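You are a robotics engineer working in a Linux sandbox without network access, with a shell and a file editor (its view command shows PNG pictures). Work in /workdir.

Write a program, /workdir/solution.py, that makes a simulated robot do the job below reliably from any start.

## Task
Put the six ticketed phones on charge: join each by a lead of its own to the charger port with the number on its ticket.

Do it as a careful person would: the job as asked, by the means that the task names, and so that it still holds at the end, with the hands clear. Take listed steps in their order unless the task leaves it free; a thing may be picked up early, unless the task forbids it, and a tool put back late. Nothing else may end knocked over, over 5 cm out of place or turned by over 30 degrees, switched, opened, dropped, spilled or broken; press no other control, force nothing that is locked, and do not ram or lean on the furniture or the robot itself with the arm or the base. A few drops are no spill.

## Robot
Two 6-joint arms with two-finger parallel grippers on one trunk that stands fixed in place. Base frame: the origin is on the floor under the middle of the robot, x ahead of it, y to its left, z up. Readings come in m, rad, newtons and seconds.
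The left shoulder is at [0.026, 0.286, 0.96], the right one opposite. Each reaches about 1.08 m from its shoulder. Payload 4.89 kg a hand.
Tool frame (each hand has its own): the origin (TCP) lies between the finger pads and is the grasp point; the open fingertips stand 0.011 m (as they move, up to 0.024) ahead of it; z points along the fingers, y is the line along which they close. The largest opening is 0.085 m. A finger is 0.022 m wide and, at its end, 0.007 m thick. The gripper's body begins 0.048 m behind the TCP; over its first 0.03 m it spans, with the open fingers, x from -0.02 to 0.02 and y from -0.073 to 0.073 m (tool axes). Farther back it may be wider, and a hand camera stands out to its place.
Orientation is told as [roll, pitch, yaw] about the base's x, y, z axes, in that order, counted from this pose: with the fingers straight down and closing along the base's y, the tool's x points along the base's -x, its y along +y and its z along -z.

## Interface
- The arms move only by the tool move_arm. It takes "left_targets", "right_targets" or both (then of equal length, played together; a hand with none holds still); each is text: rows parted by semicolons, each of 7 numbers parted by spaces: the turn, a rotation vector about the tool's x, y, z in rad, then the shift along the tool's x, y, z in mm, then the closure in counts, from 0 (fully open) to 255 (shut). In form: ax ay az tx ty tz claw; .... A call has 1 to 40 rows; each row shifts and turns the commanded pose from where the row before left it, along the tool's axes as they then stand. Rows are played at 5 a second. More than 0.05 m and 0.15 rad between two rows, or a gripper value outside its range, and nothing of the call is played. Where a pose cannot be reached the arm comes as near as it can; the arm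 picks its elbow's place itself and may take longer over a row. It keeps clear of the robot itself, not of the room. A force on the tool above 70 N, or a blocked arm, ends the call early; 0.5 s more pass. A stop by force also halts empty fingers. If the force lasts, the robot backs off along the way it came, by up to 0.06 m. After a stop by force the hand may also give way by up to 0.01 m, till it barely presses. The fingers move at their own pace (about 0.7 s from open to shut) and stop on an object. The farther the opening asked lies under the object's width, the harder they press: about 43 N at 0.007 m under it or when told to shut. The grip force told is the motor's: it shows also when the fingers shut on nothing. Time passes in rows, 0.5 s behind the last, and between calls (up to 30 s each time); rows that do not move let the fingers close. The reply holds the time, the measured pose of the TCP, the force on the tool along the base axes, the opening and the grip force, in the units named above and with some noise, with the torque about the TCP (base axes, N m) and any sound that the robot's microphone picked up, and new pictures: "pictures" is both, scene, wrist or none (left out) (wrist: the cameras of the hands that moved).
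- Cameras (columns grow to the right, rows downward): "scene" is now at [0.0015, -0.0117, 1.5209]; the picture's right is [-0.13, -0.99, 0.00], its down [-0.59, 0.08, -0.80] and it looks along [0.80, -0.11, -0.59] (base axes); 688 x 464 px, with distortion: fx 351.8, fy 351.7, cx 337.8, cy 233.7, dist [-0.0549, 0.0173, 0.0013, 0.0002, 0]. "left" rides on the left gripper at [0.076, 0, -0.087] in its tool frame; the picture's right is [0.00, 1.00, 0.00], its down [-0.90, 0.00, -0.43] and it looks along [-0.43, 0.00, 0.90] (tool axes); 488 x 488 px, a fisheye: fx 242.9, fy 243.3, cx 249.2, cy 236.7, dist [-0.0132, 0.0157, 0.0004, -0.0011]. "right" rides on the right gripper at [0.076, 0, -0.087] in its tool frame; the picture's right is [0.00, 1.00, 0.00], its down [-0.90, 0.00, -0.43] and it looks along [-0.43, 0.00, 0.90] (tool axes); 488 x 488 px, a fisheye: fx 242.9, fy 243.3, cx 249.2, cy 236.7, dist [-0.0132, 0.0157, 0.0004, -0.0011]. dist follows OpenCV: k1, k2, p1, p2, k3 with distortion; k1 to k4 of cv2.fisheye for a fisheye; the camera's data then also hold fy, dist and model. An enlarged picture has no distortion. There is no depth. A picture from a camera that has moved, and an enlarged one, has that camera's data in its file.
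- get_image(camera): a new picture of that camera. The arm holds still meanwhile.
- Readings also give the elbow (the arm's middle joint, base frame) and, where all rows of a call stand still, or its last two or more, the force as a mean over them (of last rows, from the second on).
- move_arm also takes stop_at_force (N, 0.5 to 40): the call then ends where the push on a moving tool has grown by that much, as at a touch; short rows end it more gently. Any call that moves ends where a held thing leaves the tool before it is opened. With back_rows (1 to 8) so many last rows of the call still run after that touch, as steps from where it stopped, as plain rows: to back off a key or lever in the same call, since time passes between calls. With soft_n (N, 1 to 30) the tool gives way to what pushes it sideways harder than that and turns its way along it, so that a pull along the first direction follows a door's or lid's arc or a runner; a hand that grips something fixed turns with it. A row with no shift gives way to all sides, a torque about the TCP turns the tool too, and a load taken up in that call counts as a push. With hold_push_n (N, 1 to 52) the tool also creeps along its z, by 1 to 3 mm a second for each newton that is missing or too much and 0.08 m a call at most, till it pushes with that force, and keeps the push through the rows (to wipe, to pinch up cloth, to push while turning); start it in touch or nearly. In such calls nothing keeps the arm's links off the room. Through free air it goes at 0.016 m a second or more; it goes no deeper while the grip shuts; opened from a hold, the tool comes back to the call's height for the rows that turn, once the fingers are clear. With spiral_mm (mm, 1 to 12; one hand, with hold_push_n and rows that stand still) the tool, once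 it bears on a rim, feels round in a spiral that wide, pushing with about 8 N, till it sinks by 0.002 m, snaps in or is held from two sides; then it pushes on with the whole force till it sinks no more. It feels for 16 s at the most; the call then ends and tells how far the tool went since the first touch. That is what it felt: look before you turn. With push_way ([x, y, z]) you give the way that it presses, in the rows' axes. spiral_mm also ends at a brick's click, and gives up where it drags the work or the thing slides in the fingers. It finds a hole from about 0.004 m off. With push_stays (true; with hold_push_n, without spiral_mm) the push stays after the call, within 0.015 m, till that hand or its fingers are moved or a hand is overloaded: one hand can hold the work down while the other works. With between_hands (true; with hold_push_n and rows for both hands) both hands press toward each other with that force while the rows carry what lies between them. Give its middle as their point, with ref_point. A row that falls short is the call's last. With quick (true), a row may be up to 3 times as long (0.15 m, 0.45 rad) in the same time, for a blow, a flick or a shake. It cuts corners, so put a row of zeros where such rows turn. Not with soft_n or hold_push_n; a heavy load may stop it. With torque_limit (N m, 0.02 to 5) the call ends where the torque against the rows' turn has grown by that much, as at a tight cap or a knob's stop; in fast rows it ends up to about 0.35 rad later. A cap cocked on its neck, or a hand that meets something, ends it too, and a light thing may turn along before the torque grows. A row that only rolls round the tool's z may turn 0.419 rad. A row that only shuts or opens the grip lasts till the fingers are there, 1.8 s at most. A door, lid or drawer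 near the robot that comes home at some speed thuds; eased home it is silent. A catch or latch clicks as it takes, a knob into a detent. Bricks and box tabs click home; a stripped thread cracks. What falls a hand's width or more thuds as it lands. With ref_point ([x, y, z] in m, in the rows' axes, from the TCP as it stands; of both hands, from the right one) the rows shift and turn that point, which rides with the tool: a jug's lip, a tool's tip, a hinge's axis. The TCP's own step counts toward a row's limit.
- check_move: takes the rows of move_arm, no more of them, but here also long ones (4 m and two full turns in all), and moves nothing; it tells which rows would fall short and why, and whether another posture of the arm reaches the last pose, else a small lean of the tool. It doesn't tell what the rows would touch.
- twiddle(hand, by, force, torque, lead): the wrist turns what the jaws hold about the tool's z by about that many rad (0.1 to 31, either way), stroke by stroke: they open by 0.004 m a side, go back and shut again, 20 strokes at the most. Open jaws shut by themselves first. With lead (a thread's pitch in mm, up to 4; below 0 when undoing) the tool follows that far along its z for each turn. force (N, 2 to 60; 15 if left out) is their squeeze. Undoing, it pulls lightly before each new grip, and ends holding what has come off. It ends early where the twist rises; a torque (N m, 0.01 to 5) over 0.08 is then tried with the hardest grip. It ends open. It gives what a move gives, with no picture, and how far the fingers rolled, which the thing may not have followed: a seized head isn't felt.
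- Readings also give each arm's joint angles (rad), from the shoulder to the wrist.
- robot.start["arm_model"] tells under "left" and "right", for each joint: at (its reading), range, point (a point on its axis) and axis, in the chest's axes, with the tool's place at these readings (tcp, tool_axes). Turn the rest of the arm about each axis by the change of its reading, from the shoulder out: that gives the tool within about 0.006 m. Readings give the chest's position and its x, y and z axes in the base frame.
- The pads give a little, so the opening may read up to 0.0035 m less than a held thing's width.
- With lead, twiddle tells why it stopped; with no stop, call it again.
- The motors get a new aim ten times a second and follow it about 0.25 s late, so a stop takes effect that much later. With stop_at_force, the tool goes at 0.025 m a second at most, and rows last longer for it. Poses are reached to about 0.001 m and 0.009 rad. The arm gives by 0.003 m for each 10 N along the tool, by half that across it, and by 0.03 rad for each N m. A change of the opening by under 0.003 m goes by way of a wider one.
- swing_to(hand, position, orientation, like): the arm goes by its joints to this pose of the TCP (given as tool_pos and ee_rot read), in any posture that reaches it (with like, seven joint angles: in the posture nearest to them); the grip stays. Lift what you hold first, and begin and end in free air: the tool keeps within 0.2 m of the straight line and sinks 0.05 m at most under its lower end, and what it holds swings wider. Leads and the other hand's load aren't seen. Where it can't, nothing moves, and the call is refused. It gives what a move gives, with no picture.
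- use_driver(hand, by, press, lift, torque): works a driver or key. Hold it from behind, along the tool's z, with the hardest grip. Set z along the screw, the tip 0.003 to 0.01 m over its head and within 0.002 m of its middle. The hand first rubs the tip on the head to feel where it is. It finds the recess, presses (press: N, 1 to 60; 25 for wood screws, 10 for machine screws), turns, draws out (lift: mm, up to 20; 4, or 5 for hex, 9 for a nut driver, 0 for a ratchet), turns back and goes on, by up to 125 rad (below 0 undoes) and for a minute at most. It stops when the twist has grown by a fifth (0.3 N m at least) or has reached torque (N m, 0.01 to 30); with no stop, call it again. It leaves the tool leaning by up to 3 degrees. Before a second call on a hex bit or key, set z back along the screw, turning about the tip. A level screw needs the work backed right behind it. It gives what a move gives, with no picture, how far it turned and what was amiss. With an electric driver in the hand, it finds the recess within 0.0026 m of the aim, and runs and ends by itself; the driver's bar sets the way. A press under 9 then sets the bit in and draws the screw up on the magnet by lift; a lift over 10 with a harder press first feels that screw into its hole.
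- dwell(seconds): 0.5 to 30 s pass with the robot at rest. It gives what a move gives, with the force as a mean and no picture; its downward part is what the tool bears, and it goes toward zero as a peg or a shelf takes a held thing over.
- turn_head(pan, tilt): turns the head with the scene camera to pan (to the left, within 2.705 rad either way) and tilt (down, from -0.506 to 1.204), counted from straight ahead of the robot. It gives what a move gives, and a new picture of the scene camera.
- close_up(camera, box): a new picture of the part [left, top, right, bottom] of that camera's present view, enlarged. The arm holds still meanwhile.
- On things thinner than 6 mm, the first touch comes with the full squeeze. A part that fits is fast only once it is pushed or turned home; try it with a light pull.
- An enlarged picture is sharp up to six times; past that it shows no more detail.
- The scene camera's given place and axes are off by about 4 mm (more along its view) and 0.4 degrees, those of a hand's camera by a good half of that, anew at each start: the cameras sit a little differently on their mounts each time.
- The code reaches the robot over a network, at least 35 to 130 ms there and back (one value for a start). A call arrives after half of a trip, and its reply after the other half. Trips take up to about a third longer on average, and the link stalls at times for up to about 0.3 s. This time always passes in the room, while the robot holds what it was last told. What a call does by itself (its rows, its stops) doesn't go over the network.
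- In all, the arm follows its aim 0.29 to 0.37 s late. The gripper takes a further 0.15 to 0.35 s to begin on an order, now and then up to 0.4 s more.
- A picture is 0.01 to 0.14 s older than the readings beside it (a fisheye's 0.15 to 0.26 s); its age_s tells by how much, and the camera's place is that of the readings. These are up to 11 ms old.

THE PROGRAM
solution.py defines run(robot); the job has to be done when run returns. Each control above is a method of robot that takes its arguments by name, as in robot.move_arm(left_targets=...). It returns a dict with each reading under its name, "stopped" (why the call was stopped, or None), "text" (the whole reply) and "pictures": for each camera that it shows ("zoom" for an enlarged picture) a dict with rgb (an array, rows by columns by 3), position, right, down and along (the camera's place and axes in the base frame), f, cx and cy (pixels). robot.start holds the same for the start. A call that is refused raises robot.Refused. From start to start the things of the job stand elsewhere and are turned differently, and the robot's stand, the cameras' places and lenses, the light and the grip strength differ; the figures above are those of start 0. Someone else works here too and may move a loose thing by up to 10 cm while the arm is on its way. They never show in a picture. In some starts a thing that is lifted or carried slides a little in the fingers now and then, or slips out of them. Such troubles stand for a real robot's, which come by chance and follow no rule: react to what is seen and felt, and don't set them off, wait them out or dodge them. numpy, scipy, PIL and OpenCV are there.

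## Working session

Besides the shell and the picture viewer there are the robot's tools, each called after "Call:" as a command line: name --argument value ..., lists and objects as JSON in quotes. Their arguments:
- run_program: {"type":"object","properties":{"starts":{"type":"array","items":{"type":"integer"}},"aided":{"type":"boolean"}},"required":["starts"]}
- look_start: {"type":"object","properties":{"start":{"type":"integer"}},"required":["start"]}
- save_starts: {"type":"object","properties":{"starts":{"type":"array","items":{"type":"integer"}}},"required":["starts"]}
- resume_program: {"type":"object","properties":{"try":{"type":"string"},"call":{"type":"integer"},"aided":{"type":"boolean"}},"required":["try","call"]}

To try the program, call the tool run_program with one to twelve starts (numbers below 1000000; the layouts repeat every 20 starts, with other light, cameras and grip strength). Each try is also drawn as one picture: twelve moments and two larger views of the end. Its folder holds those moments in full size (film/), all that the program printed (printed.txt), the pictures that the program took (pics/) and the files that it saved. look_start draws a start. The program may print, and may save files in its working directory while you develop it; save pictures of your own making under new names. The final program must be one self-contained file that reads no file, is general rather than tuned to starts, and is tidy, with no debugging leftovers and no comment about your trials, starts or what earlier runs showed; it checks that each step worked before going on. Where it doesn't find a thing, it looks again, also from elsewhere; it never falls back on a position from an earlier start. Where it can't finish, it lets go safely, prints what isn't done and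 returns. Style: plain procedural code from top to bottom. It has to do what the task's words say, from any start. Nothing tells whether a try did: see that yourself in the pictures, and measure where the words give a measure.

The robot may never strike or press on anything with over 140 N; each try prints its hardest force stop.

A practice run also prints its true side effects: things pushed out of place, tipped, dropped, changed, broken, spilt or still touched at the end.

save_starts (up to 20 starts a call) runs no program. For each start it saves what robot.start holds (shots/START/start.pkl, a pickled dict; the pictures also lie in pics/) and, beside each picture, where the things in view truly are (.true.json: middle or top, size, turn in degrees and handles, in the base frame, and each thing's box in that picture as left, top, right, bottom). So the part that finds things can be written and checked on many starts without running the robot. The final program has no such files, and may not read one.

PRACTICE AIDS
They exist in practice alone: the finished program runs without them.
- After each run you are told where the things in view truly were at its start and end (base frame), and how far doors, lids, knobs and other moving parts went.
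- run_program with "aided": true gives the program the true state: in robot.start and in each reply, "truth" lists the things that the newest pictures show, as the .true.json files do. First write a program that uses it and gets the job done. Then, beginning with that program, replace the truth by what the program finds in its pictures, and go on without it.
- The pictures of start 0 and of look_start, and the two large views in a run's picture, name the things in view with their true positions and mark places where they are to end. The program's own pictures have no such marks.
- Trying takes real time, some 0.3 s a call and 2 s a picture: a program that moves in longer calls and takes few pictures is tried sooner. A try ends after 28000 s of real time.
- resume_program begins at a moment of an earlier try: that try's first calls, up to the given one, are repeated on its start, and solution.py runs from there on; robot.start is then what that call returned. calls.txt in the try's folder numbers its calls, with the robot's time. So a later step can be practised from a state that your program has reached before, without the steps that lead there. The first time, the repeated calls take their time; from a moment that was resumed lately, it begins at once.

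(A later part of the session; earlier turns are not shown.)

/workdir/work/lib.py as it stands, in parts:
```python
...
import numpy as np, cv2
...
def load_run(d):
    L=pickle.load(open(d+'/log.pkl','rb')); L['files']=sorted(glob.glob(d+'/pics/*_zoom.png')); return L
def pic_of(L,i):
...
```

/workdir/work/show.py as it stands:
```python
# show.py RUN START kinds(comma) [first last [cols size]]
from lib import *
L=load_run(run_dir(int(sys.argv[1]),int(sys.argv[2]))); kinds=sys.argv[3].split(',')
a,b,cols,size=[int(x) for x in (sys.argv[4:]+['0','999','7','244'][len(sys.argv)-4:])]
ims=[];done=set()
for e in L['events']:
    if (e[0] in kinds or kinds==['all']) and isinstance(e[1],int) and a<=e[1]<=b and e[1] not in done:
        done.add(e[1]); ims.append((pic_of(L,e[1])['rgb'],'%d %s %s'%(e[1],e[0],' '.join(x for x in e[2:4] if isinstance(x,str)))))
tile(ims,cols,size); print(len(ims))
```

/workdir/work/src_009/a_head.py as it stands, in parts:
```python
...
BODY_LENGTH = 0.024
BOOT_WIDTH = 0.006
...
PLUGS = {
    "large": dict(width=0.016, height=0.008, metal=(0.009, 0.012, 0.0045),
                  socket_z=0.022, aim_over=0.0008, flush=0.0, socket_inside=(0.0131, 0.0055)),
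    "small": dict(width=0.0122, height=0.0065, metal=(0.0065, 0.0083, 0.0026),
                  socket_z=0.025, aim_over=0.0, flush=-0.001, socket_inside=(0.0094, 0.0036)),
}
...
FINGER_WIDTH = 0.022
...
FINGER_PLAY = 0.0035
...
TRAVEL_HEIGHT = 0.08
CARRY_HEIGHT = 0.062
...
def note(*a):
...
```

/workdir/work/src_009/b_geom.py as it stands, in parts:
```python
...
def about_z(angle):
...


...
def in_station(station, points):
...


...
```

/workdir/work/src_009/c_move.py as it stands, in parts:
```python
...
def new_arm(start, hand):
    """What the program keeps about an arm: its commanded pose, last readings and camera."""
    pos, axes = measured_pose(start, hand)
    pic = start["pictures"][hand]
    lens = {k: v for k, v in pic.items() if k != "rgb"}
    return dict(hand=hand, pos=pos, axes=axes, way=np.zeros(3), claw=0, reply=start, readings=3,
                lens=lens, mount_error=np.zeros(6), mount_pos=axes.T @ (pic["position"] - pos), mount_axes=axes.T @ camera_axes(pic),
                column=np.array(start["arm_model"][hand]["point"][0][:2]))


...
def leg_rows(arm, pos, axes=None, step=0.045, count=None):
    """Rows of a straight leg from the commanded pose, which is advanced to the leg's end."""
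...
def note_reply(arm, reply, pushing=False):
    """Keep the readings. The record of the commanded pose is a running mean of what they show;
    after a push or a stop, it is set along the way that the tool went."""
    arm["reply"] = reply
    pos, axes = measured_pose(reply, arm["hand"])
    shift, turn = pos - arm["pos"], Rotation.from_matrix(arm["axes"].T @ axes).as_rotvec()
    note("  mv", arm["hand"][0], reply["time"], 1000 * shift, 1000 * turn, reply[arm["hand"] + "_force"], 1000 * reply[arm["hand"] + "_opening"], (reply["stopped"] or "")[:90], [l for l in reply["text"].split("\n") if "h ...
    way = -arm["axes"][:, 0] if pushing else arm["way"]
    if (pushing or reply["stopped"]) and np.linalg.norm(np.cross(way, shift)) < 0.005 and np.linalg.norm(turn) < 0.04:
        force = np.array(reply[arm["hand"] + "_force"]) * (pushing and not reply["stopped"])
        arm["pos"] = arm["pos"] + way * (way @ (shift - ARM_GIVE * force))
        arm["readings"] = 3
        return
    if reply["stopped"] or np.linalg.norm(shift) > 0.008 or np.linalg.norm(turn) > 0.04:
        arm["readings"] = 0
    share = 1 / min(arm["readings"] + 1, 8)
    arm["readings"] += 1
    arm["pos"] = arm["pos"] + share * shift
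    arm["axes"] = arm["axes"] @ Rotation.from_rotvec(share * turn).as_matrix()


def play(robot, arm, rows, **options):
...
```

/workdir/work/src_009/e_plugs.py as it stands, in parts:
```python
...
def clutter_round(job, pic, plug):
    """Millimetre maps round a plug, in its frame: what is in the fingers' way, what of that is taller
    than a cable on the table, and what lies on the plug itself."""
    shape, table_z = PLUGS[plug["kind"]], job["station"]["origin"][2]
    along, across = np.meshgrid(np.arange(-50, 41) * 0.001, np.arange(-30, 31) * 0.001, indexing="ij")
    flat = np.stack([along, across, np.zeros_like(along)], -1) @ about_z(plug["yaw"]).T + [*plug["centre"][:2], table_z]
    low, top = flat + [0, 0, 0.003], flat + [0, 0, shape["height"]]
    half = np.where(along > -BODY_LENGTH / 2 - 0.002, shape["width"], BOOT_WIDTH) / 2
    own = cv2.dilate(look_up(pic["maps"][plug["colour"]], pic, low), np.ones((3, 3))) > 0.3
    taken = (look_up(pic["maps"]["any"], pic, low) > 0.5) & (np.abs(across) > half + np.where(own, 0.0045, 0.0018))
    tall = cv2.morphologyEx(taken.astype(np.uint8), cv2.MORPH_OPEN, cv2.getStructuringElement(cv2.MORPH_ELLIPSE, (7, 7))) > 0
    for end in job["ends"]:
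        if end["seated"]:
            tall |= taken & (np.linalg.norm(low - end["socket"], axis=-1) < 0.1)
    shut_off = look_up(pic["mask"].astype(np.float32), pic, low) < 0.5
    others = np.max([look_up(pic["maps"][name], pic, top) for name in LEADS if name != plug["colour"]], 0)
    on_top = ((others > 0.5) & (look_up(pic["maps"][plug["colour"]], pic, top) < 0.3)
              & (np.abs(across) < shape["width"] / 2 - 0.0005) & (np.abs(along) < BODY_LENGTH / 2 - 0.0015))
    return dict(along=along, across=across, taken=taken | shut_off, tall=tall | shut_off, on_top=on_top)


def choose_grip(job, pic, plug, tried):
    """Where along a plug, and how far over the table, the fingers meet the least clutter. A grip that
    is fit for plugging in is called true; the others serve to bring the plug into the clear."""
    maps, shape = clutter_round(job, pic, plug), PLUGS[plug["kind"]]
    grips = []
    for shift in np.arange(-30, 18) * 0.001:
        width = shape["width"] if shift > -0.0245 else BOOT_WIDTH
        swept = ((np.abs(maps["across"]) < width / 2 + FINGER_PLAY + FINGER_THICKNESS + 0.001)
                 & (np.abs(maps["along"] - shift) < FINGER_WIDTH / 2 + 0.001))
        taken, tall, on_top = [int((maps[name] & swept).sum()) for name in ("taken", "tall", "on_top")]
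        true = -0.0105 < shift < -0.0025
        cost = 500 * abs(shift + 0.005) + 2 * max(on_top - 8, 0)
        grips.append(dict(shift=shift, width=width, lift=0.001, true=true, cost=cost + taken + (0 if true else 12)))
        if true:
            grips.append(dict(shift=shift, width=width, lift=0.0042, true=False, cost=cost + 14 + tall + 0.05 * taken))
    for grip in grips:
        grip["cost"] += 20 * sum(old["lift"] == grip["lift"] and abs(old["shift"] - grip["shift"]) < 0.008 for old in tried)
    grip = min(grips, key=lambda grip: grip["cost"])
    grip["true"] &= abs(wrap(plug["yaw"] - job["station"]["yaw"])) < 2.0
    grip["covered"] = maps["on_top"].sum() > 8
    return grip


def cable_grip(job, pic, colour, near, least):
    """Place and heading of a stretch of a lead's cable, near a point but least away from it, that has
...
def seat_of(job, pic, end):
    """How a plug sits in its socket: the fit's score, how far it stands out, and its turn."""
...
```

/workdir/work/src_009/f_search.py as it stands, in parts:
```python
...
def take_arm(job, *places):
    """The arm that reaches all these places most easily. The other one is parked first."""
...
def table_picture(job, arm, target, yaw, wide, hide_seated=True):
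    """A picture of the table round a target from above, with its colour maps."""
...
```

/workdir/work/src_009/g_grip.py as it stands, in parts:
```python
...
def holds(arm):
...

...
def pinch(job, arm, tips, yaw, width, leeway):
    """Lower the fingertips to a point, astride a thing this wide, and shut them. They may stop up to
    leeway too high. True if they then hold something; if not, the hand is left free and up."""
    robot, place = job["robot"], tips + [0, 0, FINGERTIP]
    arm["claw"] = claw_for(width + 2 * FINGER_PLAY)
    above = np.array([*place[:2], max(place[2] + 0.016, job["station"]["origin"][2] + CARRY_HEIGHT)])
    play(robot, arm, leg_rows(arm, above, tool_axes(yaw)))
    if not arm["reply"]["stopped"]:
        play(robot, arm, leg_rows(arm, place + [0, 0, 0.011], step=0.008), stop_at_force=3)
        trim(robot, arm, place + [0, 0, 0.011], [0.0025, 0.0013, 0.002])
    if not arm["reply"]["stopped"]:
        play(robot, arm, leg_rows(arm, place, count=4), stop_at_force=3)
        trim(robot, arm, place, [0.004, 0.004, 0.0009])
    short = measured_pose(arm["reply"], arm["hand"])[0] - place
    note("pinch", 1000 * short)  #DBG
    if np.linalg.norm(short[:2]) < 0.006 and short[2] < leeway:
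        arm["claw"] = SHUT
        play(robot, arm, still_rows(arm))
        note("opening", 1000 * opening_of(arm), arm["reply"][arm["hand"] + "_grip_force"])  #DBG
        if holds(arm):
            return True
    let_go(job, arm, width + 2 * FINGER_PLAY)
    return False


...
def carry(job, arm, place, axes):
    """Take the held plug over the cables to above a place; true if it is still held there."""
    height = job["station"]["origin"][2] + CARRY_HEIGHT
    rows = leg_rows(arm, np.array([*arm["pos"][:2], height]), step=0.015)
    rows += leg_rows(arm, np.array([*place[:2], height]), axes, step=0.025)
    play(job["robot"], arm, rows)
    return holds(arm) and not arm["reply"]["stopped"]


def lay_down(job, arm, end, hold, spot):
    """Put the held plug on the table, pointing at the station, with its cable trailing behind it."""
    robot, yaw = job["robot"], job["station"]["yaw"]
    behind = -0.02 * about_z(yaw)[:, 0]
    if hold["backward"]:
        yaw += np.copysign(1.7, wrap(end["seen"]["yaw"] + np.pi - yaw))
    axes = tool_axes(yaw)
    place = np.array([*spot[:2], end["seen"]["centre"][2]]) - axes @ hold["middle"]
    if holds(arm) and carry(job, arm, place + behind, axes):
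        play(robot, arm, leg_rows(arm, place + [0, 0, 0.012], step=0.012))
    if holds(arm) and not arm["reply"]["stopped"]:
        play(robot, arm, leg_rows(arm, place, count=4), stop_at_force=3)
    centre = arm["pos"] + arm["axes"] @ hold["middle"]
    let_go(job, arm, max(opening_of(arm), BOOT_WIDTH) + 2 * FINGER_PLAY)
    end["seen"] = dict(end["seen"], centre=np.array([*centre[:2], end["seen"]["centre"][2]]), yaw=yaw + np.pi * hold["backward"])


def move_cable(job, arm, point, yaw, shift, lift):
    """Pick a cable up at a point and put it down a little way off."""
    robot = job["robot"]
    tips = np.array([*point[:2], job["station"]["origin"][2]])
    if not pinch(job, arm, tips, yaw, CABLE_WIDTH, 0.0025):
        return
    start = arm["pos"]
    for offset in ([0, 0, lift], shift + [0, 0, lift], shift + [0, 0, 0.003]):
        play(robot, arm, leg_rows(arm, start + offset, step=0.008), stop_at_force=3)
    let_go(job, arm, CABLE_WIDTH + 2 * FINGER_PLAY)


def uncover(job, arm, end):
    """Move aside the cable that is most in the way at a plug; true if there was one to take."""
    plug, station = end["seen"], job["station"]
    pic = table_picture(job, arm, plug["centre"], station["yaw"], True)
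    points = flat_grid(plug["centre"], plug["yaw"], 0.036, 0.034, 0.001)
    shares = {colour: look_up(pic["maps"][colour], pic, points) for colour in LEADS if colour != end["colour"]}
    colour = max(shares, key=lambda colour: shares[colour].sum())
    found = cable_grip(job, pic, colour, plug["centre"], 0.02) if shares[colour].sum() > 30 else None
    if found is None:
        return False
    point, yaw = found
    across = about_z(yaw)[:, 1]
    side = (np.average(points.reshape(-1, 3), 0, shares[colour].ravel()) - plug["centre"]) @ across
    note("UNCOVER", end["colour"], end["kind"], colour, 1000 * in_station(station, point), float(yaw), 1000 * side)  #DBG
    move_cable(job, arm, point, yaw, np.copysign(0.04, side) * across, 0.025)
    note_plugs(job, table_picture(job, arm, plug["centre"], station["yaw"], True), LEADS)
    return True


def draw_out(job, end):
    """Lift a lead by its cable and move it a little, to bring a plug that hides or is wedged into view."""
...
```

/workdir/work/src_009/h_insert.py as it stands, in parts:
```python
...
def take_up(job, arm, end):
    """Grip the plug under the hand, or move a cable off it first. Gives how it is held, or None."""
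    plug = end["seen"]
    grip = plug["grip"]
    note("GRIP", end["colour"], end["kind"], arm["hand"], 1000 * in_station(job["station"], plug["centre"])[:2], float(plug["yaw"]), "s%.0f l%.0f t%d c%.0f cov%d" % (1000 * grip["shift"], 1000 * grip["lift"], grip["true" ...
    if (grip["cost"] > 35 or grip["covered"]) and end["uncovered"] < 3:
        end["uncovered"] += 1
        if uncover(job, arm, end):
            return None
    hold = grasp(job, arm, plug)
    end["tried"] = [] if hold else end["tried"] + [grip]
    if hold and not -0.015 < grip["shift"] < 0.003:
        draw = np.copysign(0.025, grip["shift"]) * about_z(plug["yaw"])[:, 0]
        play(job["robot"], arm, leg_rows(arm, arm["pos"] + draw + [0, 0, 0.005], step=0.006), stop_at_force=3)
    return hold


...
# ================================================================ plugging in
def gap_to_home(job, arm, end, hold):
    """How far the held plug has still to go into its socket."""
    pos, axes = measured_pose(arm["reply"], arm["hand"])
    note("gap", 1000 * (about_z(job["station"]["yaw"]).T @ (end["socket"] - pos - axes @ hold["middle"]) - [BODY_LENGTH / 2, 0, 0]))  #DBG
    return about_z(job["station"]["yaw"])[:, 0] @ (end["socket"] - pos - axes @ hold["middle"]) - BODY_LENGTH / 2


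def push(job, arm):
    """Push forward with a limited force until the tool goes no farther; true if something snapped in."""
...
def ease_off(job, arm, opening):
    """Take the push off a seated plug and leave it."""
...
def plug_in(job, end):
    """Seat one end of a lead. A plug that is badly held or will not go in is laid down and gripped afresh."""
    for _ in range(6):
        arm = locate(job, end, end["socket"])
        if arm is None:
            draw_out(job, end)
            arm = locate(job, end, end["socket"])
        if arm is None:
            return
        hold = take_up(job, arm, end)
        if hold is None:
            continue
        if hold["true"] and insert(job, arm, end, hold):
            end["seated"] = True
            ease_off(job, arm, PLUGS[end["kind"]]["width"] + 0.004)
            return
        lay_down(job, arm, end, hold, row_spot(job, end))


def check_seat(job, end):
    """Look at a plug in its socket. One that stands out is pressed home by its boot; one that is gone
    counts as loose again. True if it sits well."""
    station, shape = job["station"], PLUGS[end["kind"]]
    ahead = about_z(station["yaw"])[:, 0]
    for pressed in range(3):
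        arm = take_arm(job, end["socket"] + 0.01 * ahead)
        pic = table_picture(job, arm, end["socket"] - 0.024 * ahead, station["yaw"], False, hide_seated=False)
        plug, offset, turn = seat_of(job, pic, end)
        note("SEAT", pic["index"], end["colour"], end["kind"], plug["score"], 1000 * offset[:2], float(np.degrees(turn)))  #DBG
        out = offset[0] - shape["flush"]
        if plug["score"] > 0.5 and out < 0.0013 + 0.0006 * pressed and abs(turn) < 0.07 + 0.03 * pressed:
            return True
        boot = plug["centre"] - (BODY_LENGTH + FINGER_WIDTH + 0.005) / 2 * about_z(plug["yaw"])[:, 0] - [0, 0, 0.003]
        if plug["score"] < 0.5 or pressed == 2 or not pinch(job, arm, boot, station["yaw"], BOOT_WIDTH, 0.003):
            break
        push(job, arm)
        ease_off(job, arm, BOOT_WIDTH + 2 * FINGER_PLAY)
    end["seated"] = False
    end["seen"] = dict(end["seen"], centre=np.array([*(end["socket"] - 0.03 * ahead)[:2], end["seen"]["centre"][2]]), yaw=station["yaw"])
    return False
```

View /workdir/work/m.png

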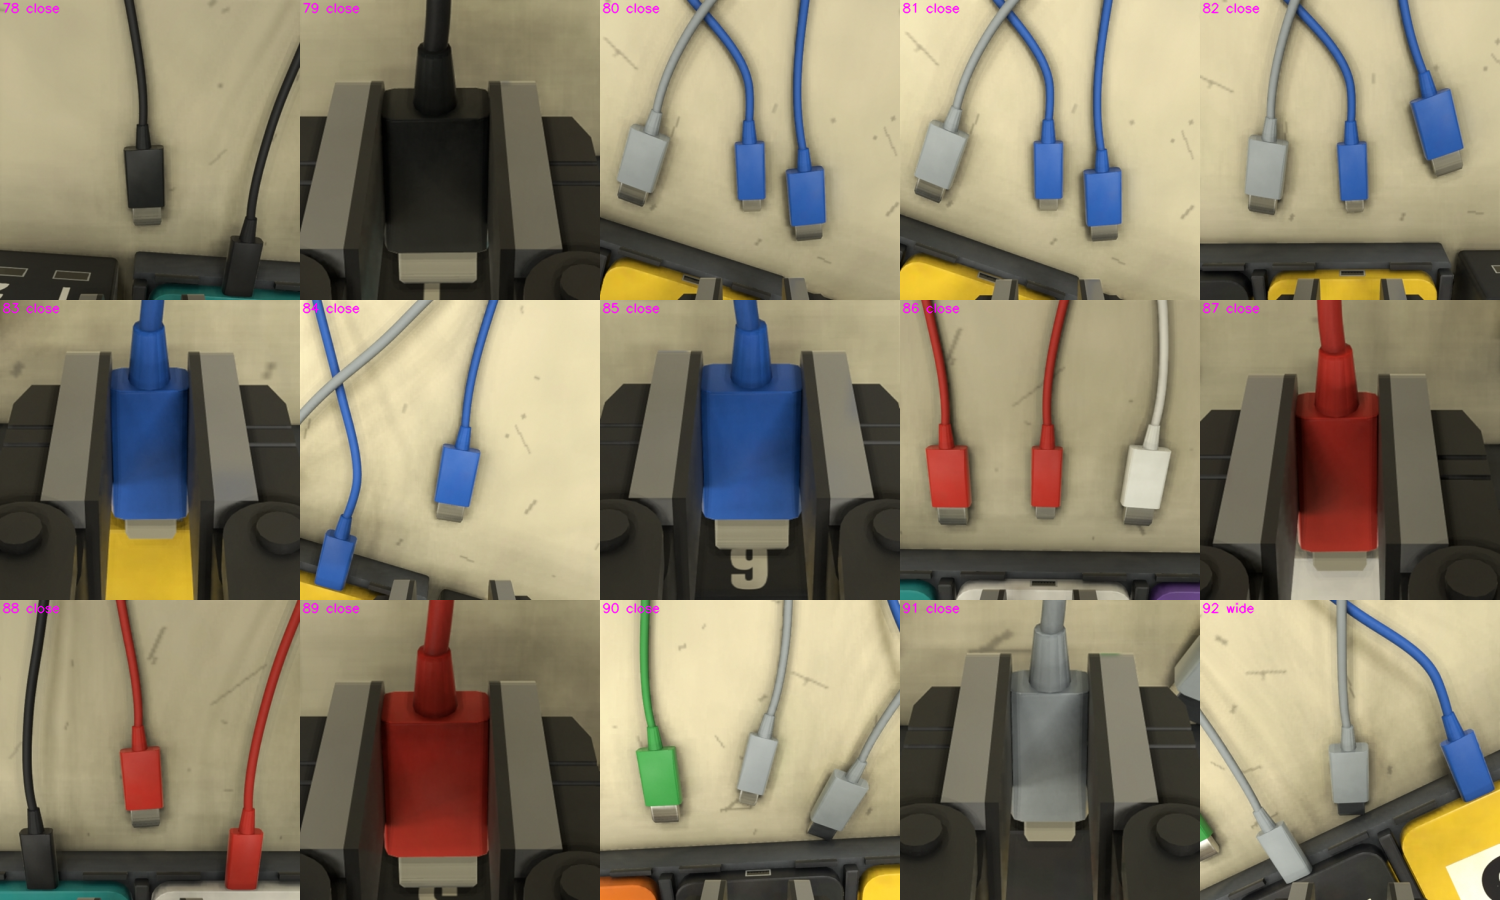

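```bash
cd /workdir/work && sed -i "s|sorted(glob.glob(d+'/pics/\*_zoom.png'))|sorted(glob.glob(d+'/pics/*_zoom.png'),key=lambda f:int(f.split('/')[-1].split('_')[0]))|" lib.py && python3 show.py 9 12 all 78 92 5 300
```

```text
15
```

View /workdir/work/m.png

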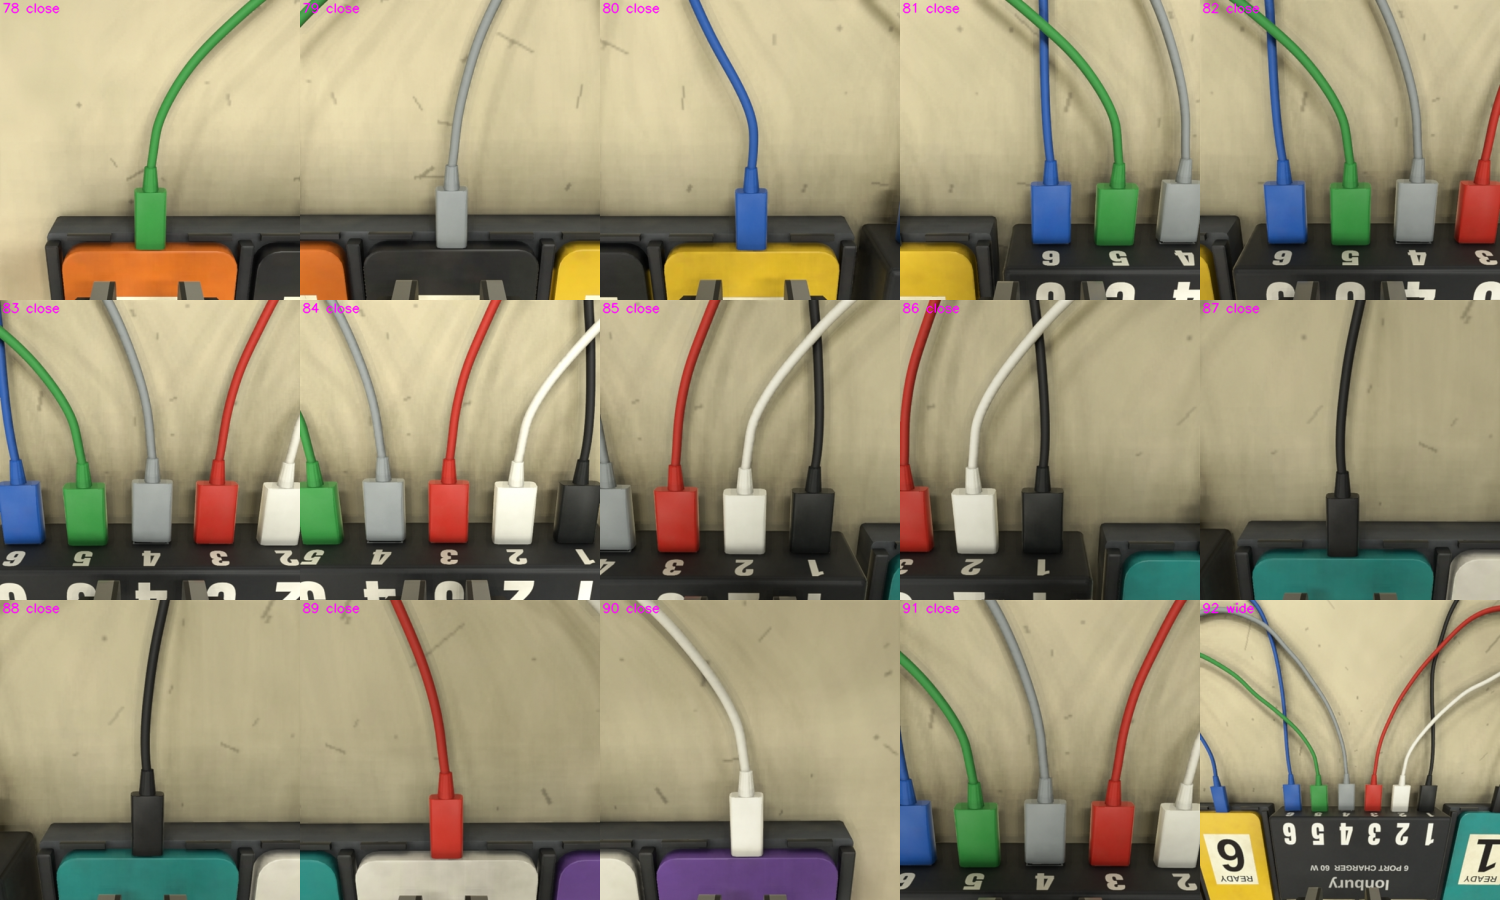

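```bash
cd /workdir && sed -n 640,668p runs/009_start12/log.txt | cut -c1-210; grep -n "70 N" -B8 runs/009_start12/log.txt | tail -12 | cut -c1-210; grep -n " 87[0-9]\.\| 86[0-9]\." runs/009_start12/calls.txt | cut -c1-400 | head
```

```text
  mv l 856.30 [-1.81 -0.29  0.01] [-1.63  2.06  0.29] [-0.1, 0.3, -0.4] 10.50  
  mv l 857.50 [-0.26 -0.82  0.38] [-1.22  1.55  0.22] [0.0, -0.1, -0.2] 10.50  
  mv l 859.20 [-0.13 -1.18  0.97] [4.   5.   0.37] [-0.3, -0.3, 0.0] 10.50  
  mv l 861.30 [ 0.29 -1.21  0.51] [ 4. -1. -2.] [0.0, -0.2, -0.1] 22.90  
GRIP grey large left [-17.66 -11.29] 0.03 s-16 l1 t0 c18 cov1
  mv l 862.90 [0.98 0.6  0.38] [ 4.   -2.    0.67] [-0.3, -0.6, -0.9] 22.90  
  mv l 864.60 [ 1.08  0.1  10.98] [3.5  0.25 0.58] [0.0, 0.7, 0.8] 22.90 stopped in row 4 (left hand): the force on the tool changed by as much as was asked; the c 
pinch [ 1.08  0.1  21.98]
  mv l 865.60 [ 0.83 -0.03 -0.01] [3.5  0.25 0.58] [-0.1, 0.1, -0.4] 22.90  
  mv l 866.80 [ 0.32 -0.02 -0.12] [2.63 0.19 0.44] [-0.4, -0.5, 0.1] 22.90  
  mv l 868.10 [0.42 0.91 0.41] [-5.   -0.    1.67] [0.9, -1.2, 0.0] 22.90  
GRIP grey large left [-17.54 -11.52] 0.03 s-24 l1 t0 c22 cov1
  mv l 869.70 [-0.04  0.74  0.48] [-5.   -2.    1.66] [0.0, 0.0, 0.4] 22.90  
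  mv l 871.50 [-0.34  0.04 -0.42] [-4.29  0.28  1.43] [-0.5, 0.0, -0.3] 22.90  
  mv l 873.10 [-0.34  0.24 -0.22] [-3.75  0.25  1.25] [0.2, -0.2, 0.2] 22.90  
pinch [-0.34  0.24 -0.22]
  mv l 874.60 [-0.3   0.31 -0.29] [-3.28  0.22  0.09] [-0.2, 0.0, -0.4] 4.40  
opening 4.40 20.80
  mv l 875.70 [23.83  0.64 -4.76] [-2.87  0.18  2.08] [-1.9, -0.9, 1.1] 4.40 stopped in row 2 (left hand): the force on the tool changed by as much as was asked; the c 
  mv l 877.10 [ 37.42 160.28 -10.72] [ -1.79  16.02 -25.6 ] [-2.6, -0.3, 0.5] 2.20 stopped in row 4 (left hand): the force on the tool passed its limit at 70 N (the readings ['heard: pop']
  mv l 878.70 [ 0.8 -0.1 -0.7] [0. 0. 0.] [0.0, -0.3, 0.3] 12.70  
  mv l 879.60 [-0.5   0.95  0.18] [0. 0. 0.] [0.4, -0.1, 0.0] 12.70  
  mv l 881.20 [-0.15  0.13  0.31] [-2.   -3.    2.38] [-0.4, 0.4, 0.0] 22.60  
GRIP grey large left [-23.15 -18.17] 0.47 s-25 l1 t0 c41 cov0
  mv l 883.30 [-0.32  0.07 -0.02] [-1.99 -5.    2.26] [0.0, 0.4, -0.5] 12.90  
  mv l 885.10 [-0.32  0.17  1.08] [-1.6  -2.    1.81] [-0.1, 0.8, 1.5] 12.90  
  mv l 886.60 [-0.32 -0.23  5.68] [ 0.67 -1.67  3.51] [-2.2, 0.4, 3.4] 12.90 stopped in row 4 (left hand): the force on the tool changed by as much as was asked; the c 
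pinch [-0.32 -0.23  5.68]
  mv l 888.00 [0.81 0.65 0.3 ] [ 0.65 -2.66 -5.49] [-0.8, 0.6, 3.0] 0.00  
658-  mv l 875.70 [23.83  0.64 -4.76] [-2.87  0.18  2.08] [-1.9, -0.9, 1.1] 4.40 stopped in row 2 (left hand): the force on the tool changed by as much as was asked; the c 
659:  mv l 877.10 [ 37.42 160.28 -10.72] [ -1.79  16.02 -25.6 ] [-2.6, -0.3, 0.5] 2.20 stopped in row 4 (left hand): the force on the tool passed its limit at 70 N (the readings ['heard: pop']
--
975-  mv r 1270.90 [ 0.04  0.03 -0.6 ] [-1.17 -1.07 -0.82] [-0.2, 0.1, -1.2] 2.60  
976-  mv r 1272.70 [-2.08 21.72 -0.7 ] [ 1.06 -0.85 -2.66] [-1.0, -0.9, 0.2] 2.60 stopped in row 4 (right hand): the force on the tool changed by as much as was asked; the  ['heard: pop']
977-  mv r 1274.70 [-0.08  0.02 -0.7 ] [-0.94 -0.85 -0.66] [-1.3, -1.2, 0.0] 2.60  
978-  mv r 1276.60 [-0.06  0.12 -0.53] [-0.7  -0.64 -0.49] [0.0, 0.9, -0.2] 10.70  
979-  mv r 1277.70 [-0.35 -0.01 -0.62] [-0.56 -0.51 -0.39] [0.2, 0.2, 0.7] 10.70  
980-  mv r 1279.90 [-1.38  0.36  0.18] [-0.    4.    0.38] [0.7, -0.1, 1.1] 10.70  
981-  mv r 1284.10 [ 0.51 -0.36  0.31] [2.  0.  0.6] [-0.8, -0.2, 0.2] 22.90  
982-GRIP blue large right [-28.4  -75.76] 0.50 s9 l1 t0 c41 cov0
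983:  mv r 1285.80 [7.52 2.83 8.18] [1.   0.   4.93] [-0.2, 0.1, -0.1] 22.90 stopped in row 1 (right hand): the force on the tool passed its limit at 70 N (the reading 
561:561 861.3 s move_arm
562:562 861.4 s close_up
563:563 862.9 s move_arm
564:564 864.6 s move_arm
565:565 865.6 s move_arm
566:566 866.8 s move_arm
567:567 868.1 s move_arm
568:568 868.2 s close_up
569:569 869.7 s move_arm
570:570 871.5 s move_arm
```

```bash
cd /workdir && for s in 12 6; do grep -n "GRIP green large" runs/009_start$s/log.txt | head -3 | cut -c1-80; done; awk '/LINED UP/{f=1} f&&/GRIP green large/{c++} c==1{print} /SEAT/&&c{exit}' runs/009_start12/log.txt | cut -c1-150;  awk '/LINED UP/{f=1} f&&/GRIP grey large/{c++} c==1{print} /GRIP white small/&&c{exit}' runs/009_start12/log.txt | cut -c1-150; grep -A12 "SEAT 69" runs/009_start0/log.txt | cut -c1-150
```

```text
158:GRIP green large right [ -46.28 -203.65] 0.09 s-5 l1 t1 c0 cov0
499:GRIP green large right [ -37.35 -252.46] -0.11 s-5 l1 t1 c0 cov0
1075:GRIP green large right [-57.2  -67.14] 0.75 s-25 l1 t0 c55 cov0
98:GRIP green large right [ -68.02 -222.07] 0.01 s-5 l1 t1 c0 cov0
451:GRIP green large right [ -38.36 -253.81] -0.09 s-5 l1 t1 c0 cov0
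GRIP green large right [ -37.35 -252.46] -0.11 s-5 l1 t1 c0 cov0
  mv r 682.20 [ 0.94  0.97 -0.22] [-0.02 -7.   -4.87] [0.3, 0.1, -0.3] 23.70  
  mv r 684.00 [1.04 0.97 0.28] [-0.01 -2.12 -4.26] [0.1, 0.2, 0.8] 23.70  
  mv r 685.60 [ 1.24 -0.13  0.08] [-0.01 -3.86 -3.73] [0.0, 0.8, 0.7] 23.70  
pinch [ 1.24 -0.13  0.08]
  mv r 686.90 [ 1.09 -0.12 -0.03] [-0.01 -3.38 -3.26] [0.1, 0.6, -0.3] 16.10  
opening 16.10 25.40
  mv r 690.10 [-0.18 -0.04 -0.62] [-2.01  3.    3.38] [-0.6, -0.7, 0.0] 16.10  
  mv r 692.00 [0.12 0.46 0.58] [-2.99 -5.01  3.37] [-0.2, 0.0, 0.4] 16.10  
  mv r 693.00 [0.08 0.06 0.17] [-2.62 -4.38  2.95] [0.0, -0.5, 1.8] 16.10  
gap [12.98  0.19 -0.5 ]
  mv r 695.40 [13.67  0.45 -0.25] [ 0.69 13.17  2.59] [-15.9, -1.2, 4.8] 16.10  ['heard: snap']
  mv r 696.90 [-4.57  0.5  -0.27] [ 2.7  17.17  0.58] [-20.4, -2.0, 4.7] 16.10  
gap [-0.38 -0.14 -0.03]
  mv r 697.90 [-2.03  0.49 -0.37] [ 2.7   8.17 -0.42] [-5.7, 0.0, 1.4] 16.10  
  mv r 699.90 [-1.02  0.27  0.42] [ 2.03  8.13 -0.31] [0.1, -0.8, 0.9] 20.00  
  mv r 701.10 [0.48 0.12 0.48] [ 1.62 -2.5  -0.24] [-0.5, -0.3, -0.4] 20.00  
  mv r 703.40 [ 0.58 -0.7   0.21] [2.   0.   0.38] [0.1, -0.3, 0.3] 20.00  
SEAT 78 green small 0.94 [-1.17 -0.65] -0.76
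GRIP grey large right [ -23.25 -176.43] -0.42 s-5 l1 t1 c0 cov0
  mv r 589.70 [ 0.42 -0.11 -0.22] [-0.99 -7.    3.26] [0.1, 0.1, 0.3] 23.80  
  mv r 591.50 [ 1.02 -0.11  0.48] [-0.87 -4.13  1.86] [-0.1, -0.6, 0.0] 23.80  
  mv r 593.10 [ 0.42 -0.01 -0.22] [-0.76 -3.61  1.62] [-0.4, -0.7, -0.7] 23.80  
pinch [ 0.42 -0.01 -0.22]
  mv r 594.50 [ 0.37 -0.01 -0.09] [-0.67 -3.16  1.42] [0.6, -0.4, 0.0] 16.00  
opening 16.00 24.80
  mv r 597.20 [-0.36 -0.94 -0.52] [ 3.98 -7.01 -4.6 ] [-0.1, 0.0, 0.7] 16.00  
  mv r 598.90 [ 0.14 -0.14 -0.22] [ 1.99 -7.   -3.61] [0.2, 0.0, 0.9] 16.00  
gap [12.71  0.16 -0.61]
  mv r 601.30 [12.92  0.18 -0.09] [ 1.76  5.87 -5.17] [-15.2, -2.2, 5.5] 16.00  
  mv r 602.90 [-3.66  0.2  -0.31] [ 1.77  9.87 -5.18] [-19.3, -1.7, 7.0] 16.00  ['heard: snap']
  mv r 604.40 [-5.69  0.2  -0.31] [ 1.78 11.87 -5.18] [-21.3, -2.0, 6.1] 16.00  
gap [-0.71 -0.17 -0.43]
  mv r 605.50 [-2.11  0.1  -0.41] [-0.24  5.87 -6.17] [-6.5, 1.7, 1.7] 16.00  
  mv r 607.70 [-1.49  0.07  0.09] [-3.19  0.41 -4.62] [0.3, -0.2, 1.6] 20.20  
  mv r 608.90 [ 1.51 -0.24 -0.42] [-2.56  1.32  4.3 ] [-0.2, -0.1, -1.4] 20.20  
  mv r 612.20 [-0.7  1.6 -0.3] [-1.99 -5.    1.99] [-0.6, 0.4, -0.3] 20.20  
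  mv l 615.00 [ 0.66 -0.6   1.41] [-0.   -7.   -1.33] [0.5, -0.7, -0.2] 20.20  
GRIP white small left [-37.87 293.42] -0.01 s-5 l1 t1 c0 cov0
SEAT 69 blue large 0.97 [1.11 0.92] 4.58
  mv r 627.70 [ 0.26  1.96 -0.55] [-1.02 -5.   -6.45] [0.5, -0.9, -0.5] 12.60  
  mv r 629.00 [ 0.16  1.86 -0.35] [-0.89 -4.37 -5.65] [0.3, 0.1, -0.2] 12.60  
  mv r 629.90 [ 0.37  0.71 -0.48] [-0.78 -3.83 -4.94] [0.3, 0.0, 0.2] 12.60  
  mv r 631.50 [ 0.06 -0.04  0.05] [-0.68 -3.35 -4.32] [0.3, 0.1, -0.6] 12.60  
pinch [ 0.06 -0.04  0.05]
  mv r 632.90 [-0.05  0.26  0.14] [-1.57 -2.94  3.22] [-0.7, 2.8, 0.5] 5.60  
opening 5.60 40.70
  mv r 635.50 [ 1.46  1.13 -1.77] [-4.37 19.44 -2.13] [-19.7, 3.1, 2.0] 5.60  
  mv r 637.00 [-5.9   1.11 -1.89] [-4.37 19.44 -2.13] [-18.8, 3.1, 1.1] 5.60  
  mv r 638.00 [-1.89  0.91 -1.69] [-1.36 14.44 -5.16] [-11.3, 3.6, -0.7] 5.60  
  mv r 639.80 [-1.52  0.88 -1.17] [-1.01 12.83 -4.87] [0.2, -0.6, -0.6] 12.90  
  mv r 641.00 [ 2.99 -0.19 -0.05] [-0.84 -6.75  5.08] [-0.1, -1.3, -0.1] 12.90  
```

```bash
cd /workdir && python3 - <<'EOF'
import re
def sub(path, old, new):
    s=open(path).read(); assert s.count(old)==1,(path,old,s.count(old)); open(path,'w').write(s.replace(old,new))
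# pops are counted
sub('src/c_move.py','''claw=0, reply=start, readings=3,
                lens=lens,''','''claw=0, reply=start, readings=3, pops=0,
                lens=lens,''')
sub('src/c_move.py','''    arm["reply"] = reply
''','''    arm["reply"] = reply
    arm["pops"] += "pop" in reply["text"]
''')
# the station is no place for fingers
sub('src/e_plugs.py','''    return dict(along=along, across=across, taken=taken | shut_off, tall=tall | shut_off, on_top=on_top)''',
'''    places = in_station(job["station"], flat)
    barred = (places[..., 0] > -0.003) & (np.abs(places[..., 1]) < 0.34)
    return dict(along=along, across=across, taken=taken | shut_off, tall=tall | shut_off, on_top=on_top, barred=barred)''')
sub('src/e_plugs.py','''        taken, tall, on_top = [int((maps[name] & swept).sum()) for name in ("taken", "tall", "on_top")]''',
'''        taken, tall, on_top, barred = [int((maps[name] & swept).sum()) for name in ("taken", "tall", "on_top", "barred")]''')
sub('src/e_plugs.py','''2 * max(on_top - 8, 0)
''','''2 * max(on_top - 8, 0) + 200 * (barred > 0)
''')
sub('src/g_grip.py','''    above = np.array([*place[:2], max(place[2] + 0.016, job["station"]["origin"][2] + CARRY_HEIGHT)])''',
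'''    above = np.array([*place[:2], job["station"]["origin"][2] + TRAVEL_HEIGHT - 0.007])''')
sub('src/g_grip.py','''    play(job["robot"], arm, rows)
    return holds(arm) and not''','''    play(job["robot"], arm, rows, stop_at_force=6)
    return holds(arm) and not''')
sub('src/g_grip.py','''        play(robot, arm, leg_rows(arm, place + [0, 0, 0.012], step=0.012))
    if holds(arm) and not arm["reply"]["stopped"]:
        play(robot, arm, leg_rows(arm, place, count=4), stop_at_force=3)
''','''        play(robot, arm, leg_rows(arm, place + [0, 0, 0.012], step=0.012), stop_at_force=6)
    if holds(arm):
        play(robot, arm, leg_rows(arm, np.array([*arm["pos"][:2], place[2]]), step=0.003), stop_at_force=3)
''')
sub('src/g_grip.py','''        play(robot, arm, leg_rows(arm, start + offset, step=0.008), stop_at_force=3)
''','''        if play(robot, arm, leg_rows(arm, start + offset, step=0.008), stop_at_force=3)["stopped"]:
            break
''')
sub('src/g_grip.py','''    """Move aside the cable that is most in the way at a plug; true if there was one to take."""''',
'''    """Move aside the cable that is most in the way at a plug; false if there is none that is free to move."""''')
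sub('src/g_grip.py','''    found = cable_grip(job, pic, colour, plug["centre"], 0.02) if shares[colour].sum() > 30 else None
''','''    free = not any(other["seated"] for other in job["ends"] if other["colour"] == colour)
    found = cable_grip(job, pic, colour, plug["centre"], 0.02) if free and shares[colour].sum() > 30 else None
''')
sub('src/h_insert.py','''        if uncover(job, arm, end):
            return None
    hold =''','''        if uncover(job, arm, end):
            return None
    if grip["cost"] > 70:
        end["tried"] = []
        draw_out(job, end)
        return None
    hold =''')
sub('src/h_insert.py','''            end["seated"] = True
''','''            end["seated"], end["pops"] = True, pops_heard(job)
''')
s=open('src/h_insert.py').read()
i=s.index('def check_seat')
s=s[:i]+'''def press_home(job, arm, plug):
    """Take a plug that is in its socket by the boot and push it."""
    boot = plug["centre"] - (BODY_LENGTH + FINGER_WIDTH + 0.005) / 2 * about_z(plug["yaw"])[:, 0] - [0, 0, 0.006]
    if pinch(job, arm, boot, job["station"]["yaw"], BOOT_WIDTH, 0.004):
        push(job, arm)
        ease_off(job, arm, BOOT_WIDTH + 2 * FINGER_PLAY)


def check_seat(job, end):
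    """Look at a plug in its socket and press it home if it stands out or askew. One that has left its
    socket counts as loose again; less proof of that is asked for if a plug was heard to come out."""
    station, shape = job["station"], PLUGS[end["kind"]]
    ahead = about_z(station["yaw"])[:, 0]
    for presses in range(3):
        arm = take_arm(job, end["socket"] + 0.01 * ahead)
        pic = table_picture(job, arm, end["socket"] - 0.024 * ahead, station["yaw"], False, hide_seated=False)
        plug, offset, turn = seat_of(job, pic, end)
        note("SEAT", pic["index"], end["colour"], end["kind"], plug["score"], 1000 * offset[:2], float(np.degrees(turn)))  #DBG
        end["out"] = offset[0] - shape["flush"]
        if plug["score"] < (0.6 if pops_heard(job) > end["pops"] else 0.35) or end["out"] > shape["metal"][0] - 0.001:
            centre = np.array([*(end["socket"] - 0.03 * ahead)[:2], end["seen"]["centre"][2]])
            end.update(seated=False, seen=dict(end["seen"], centre=centre, yaw=station["yaw"]))
            return
        if presses == 2 or end["out"] < 0.0013 + 0.0007 * presses and abs(turn) < 0.07 + 0.03 * presses:
            return
        press_home(job, arm, plug)
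'''
s=s.replace('''def gap_to_home(''','''def pops_heard(job):
    return sum(arm["pops"] for arm in job["arms"].values())


def gap_to_home(''',1)
open('src/h_insert.py','w').write(s)
EOF
work/build.sh; grep -c "pop" runs/009_start0/log.txt
```

```text
0
```

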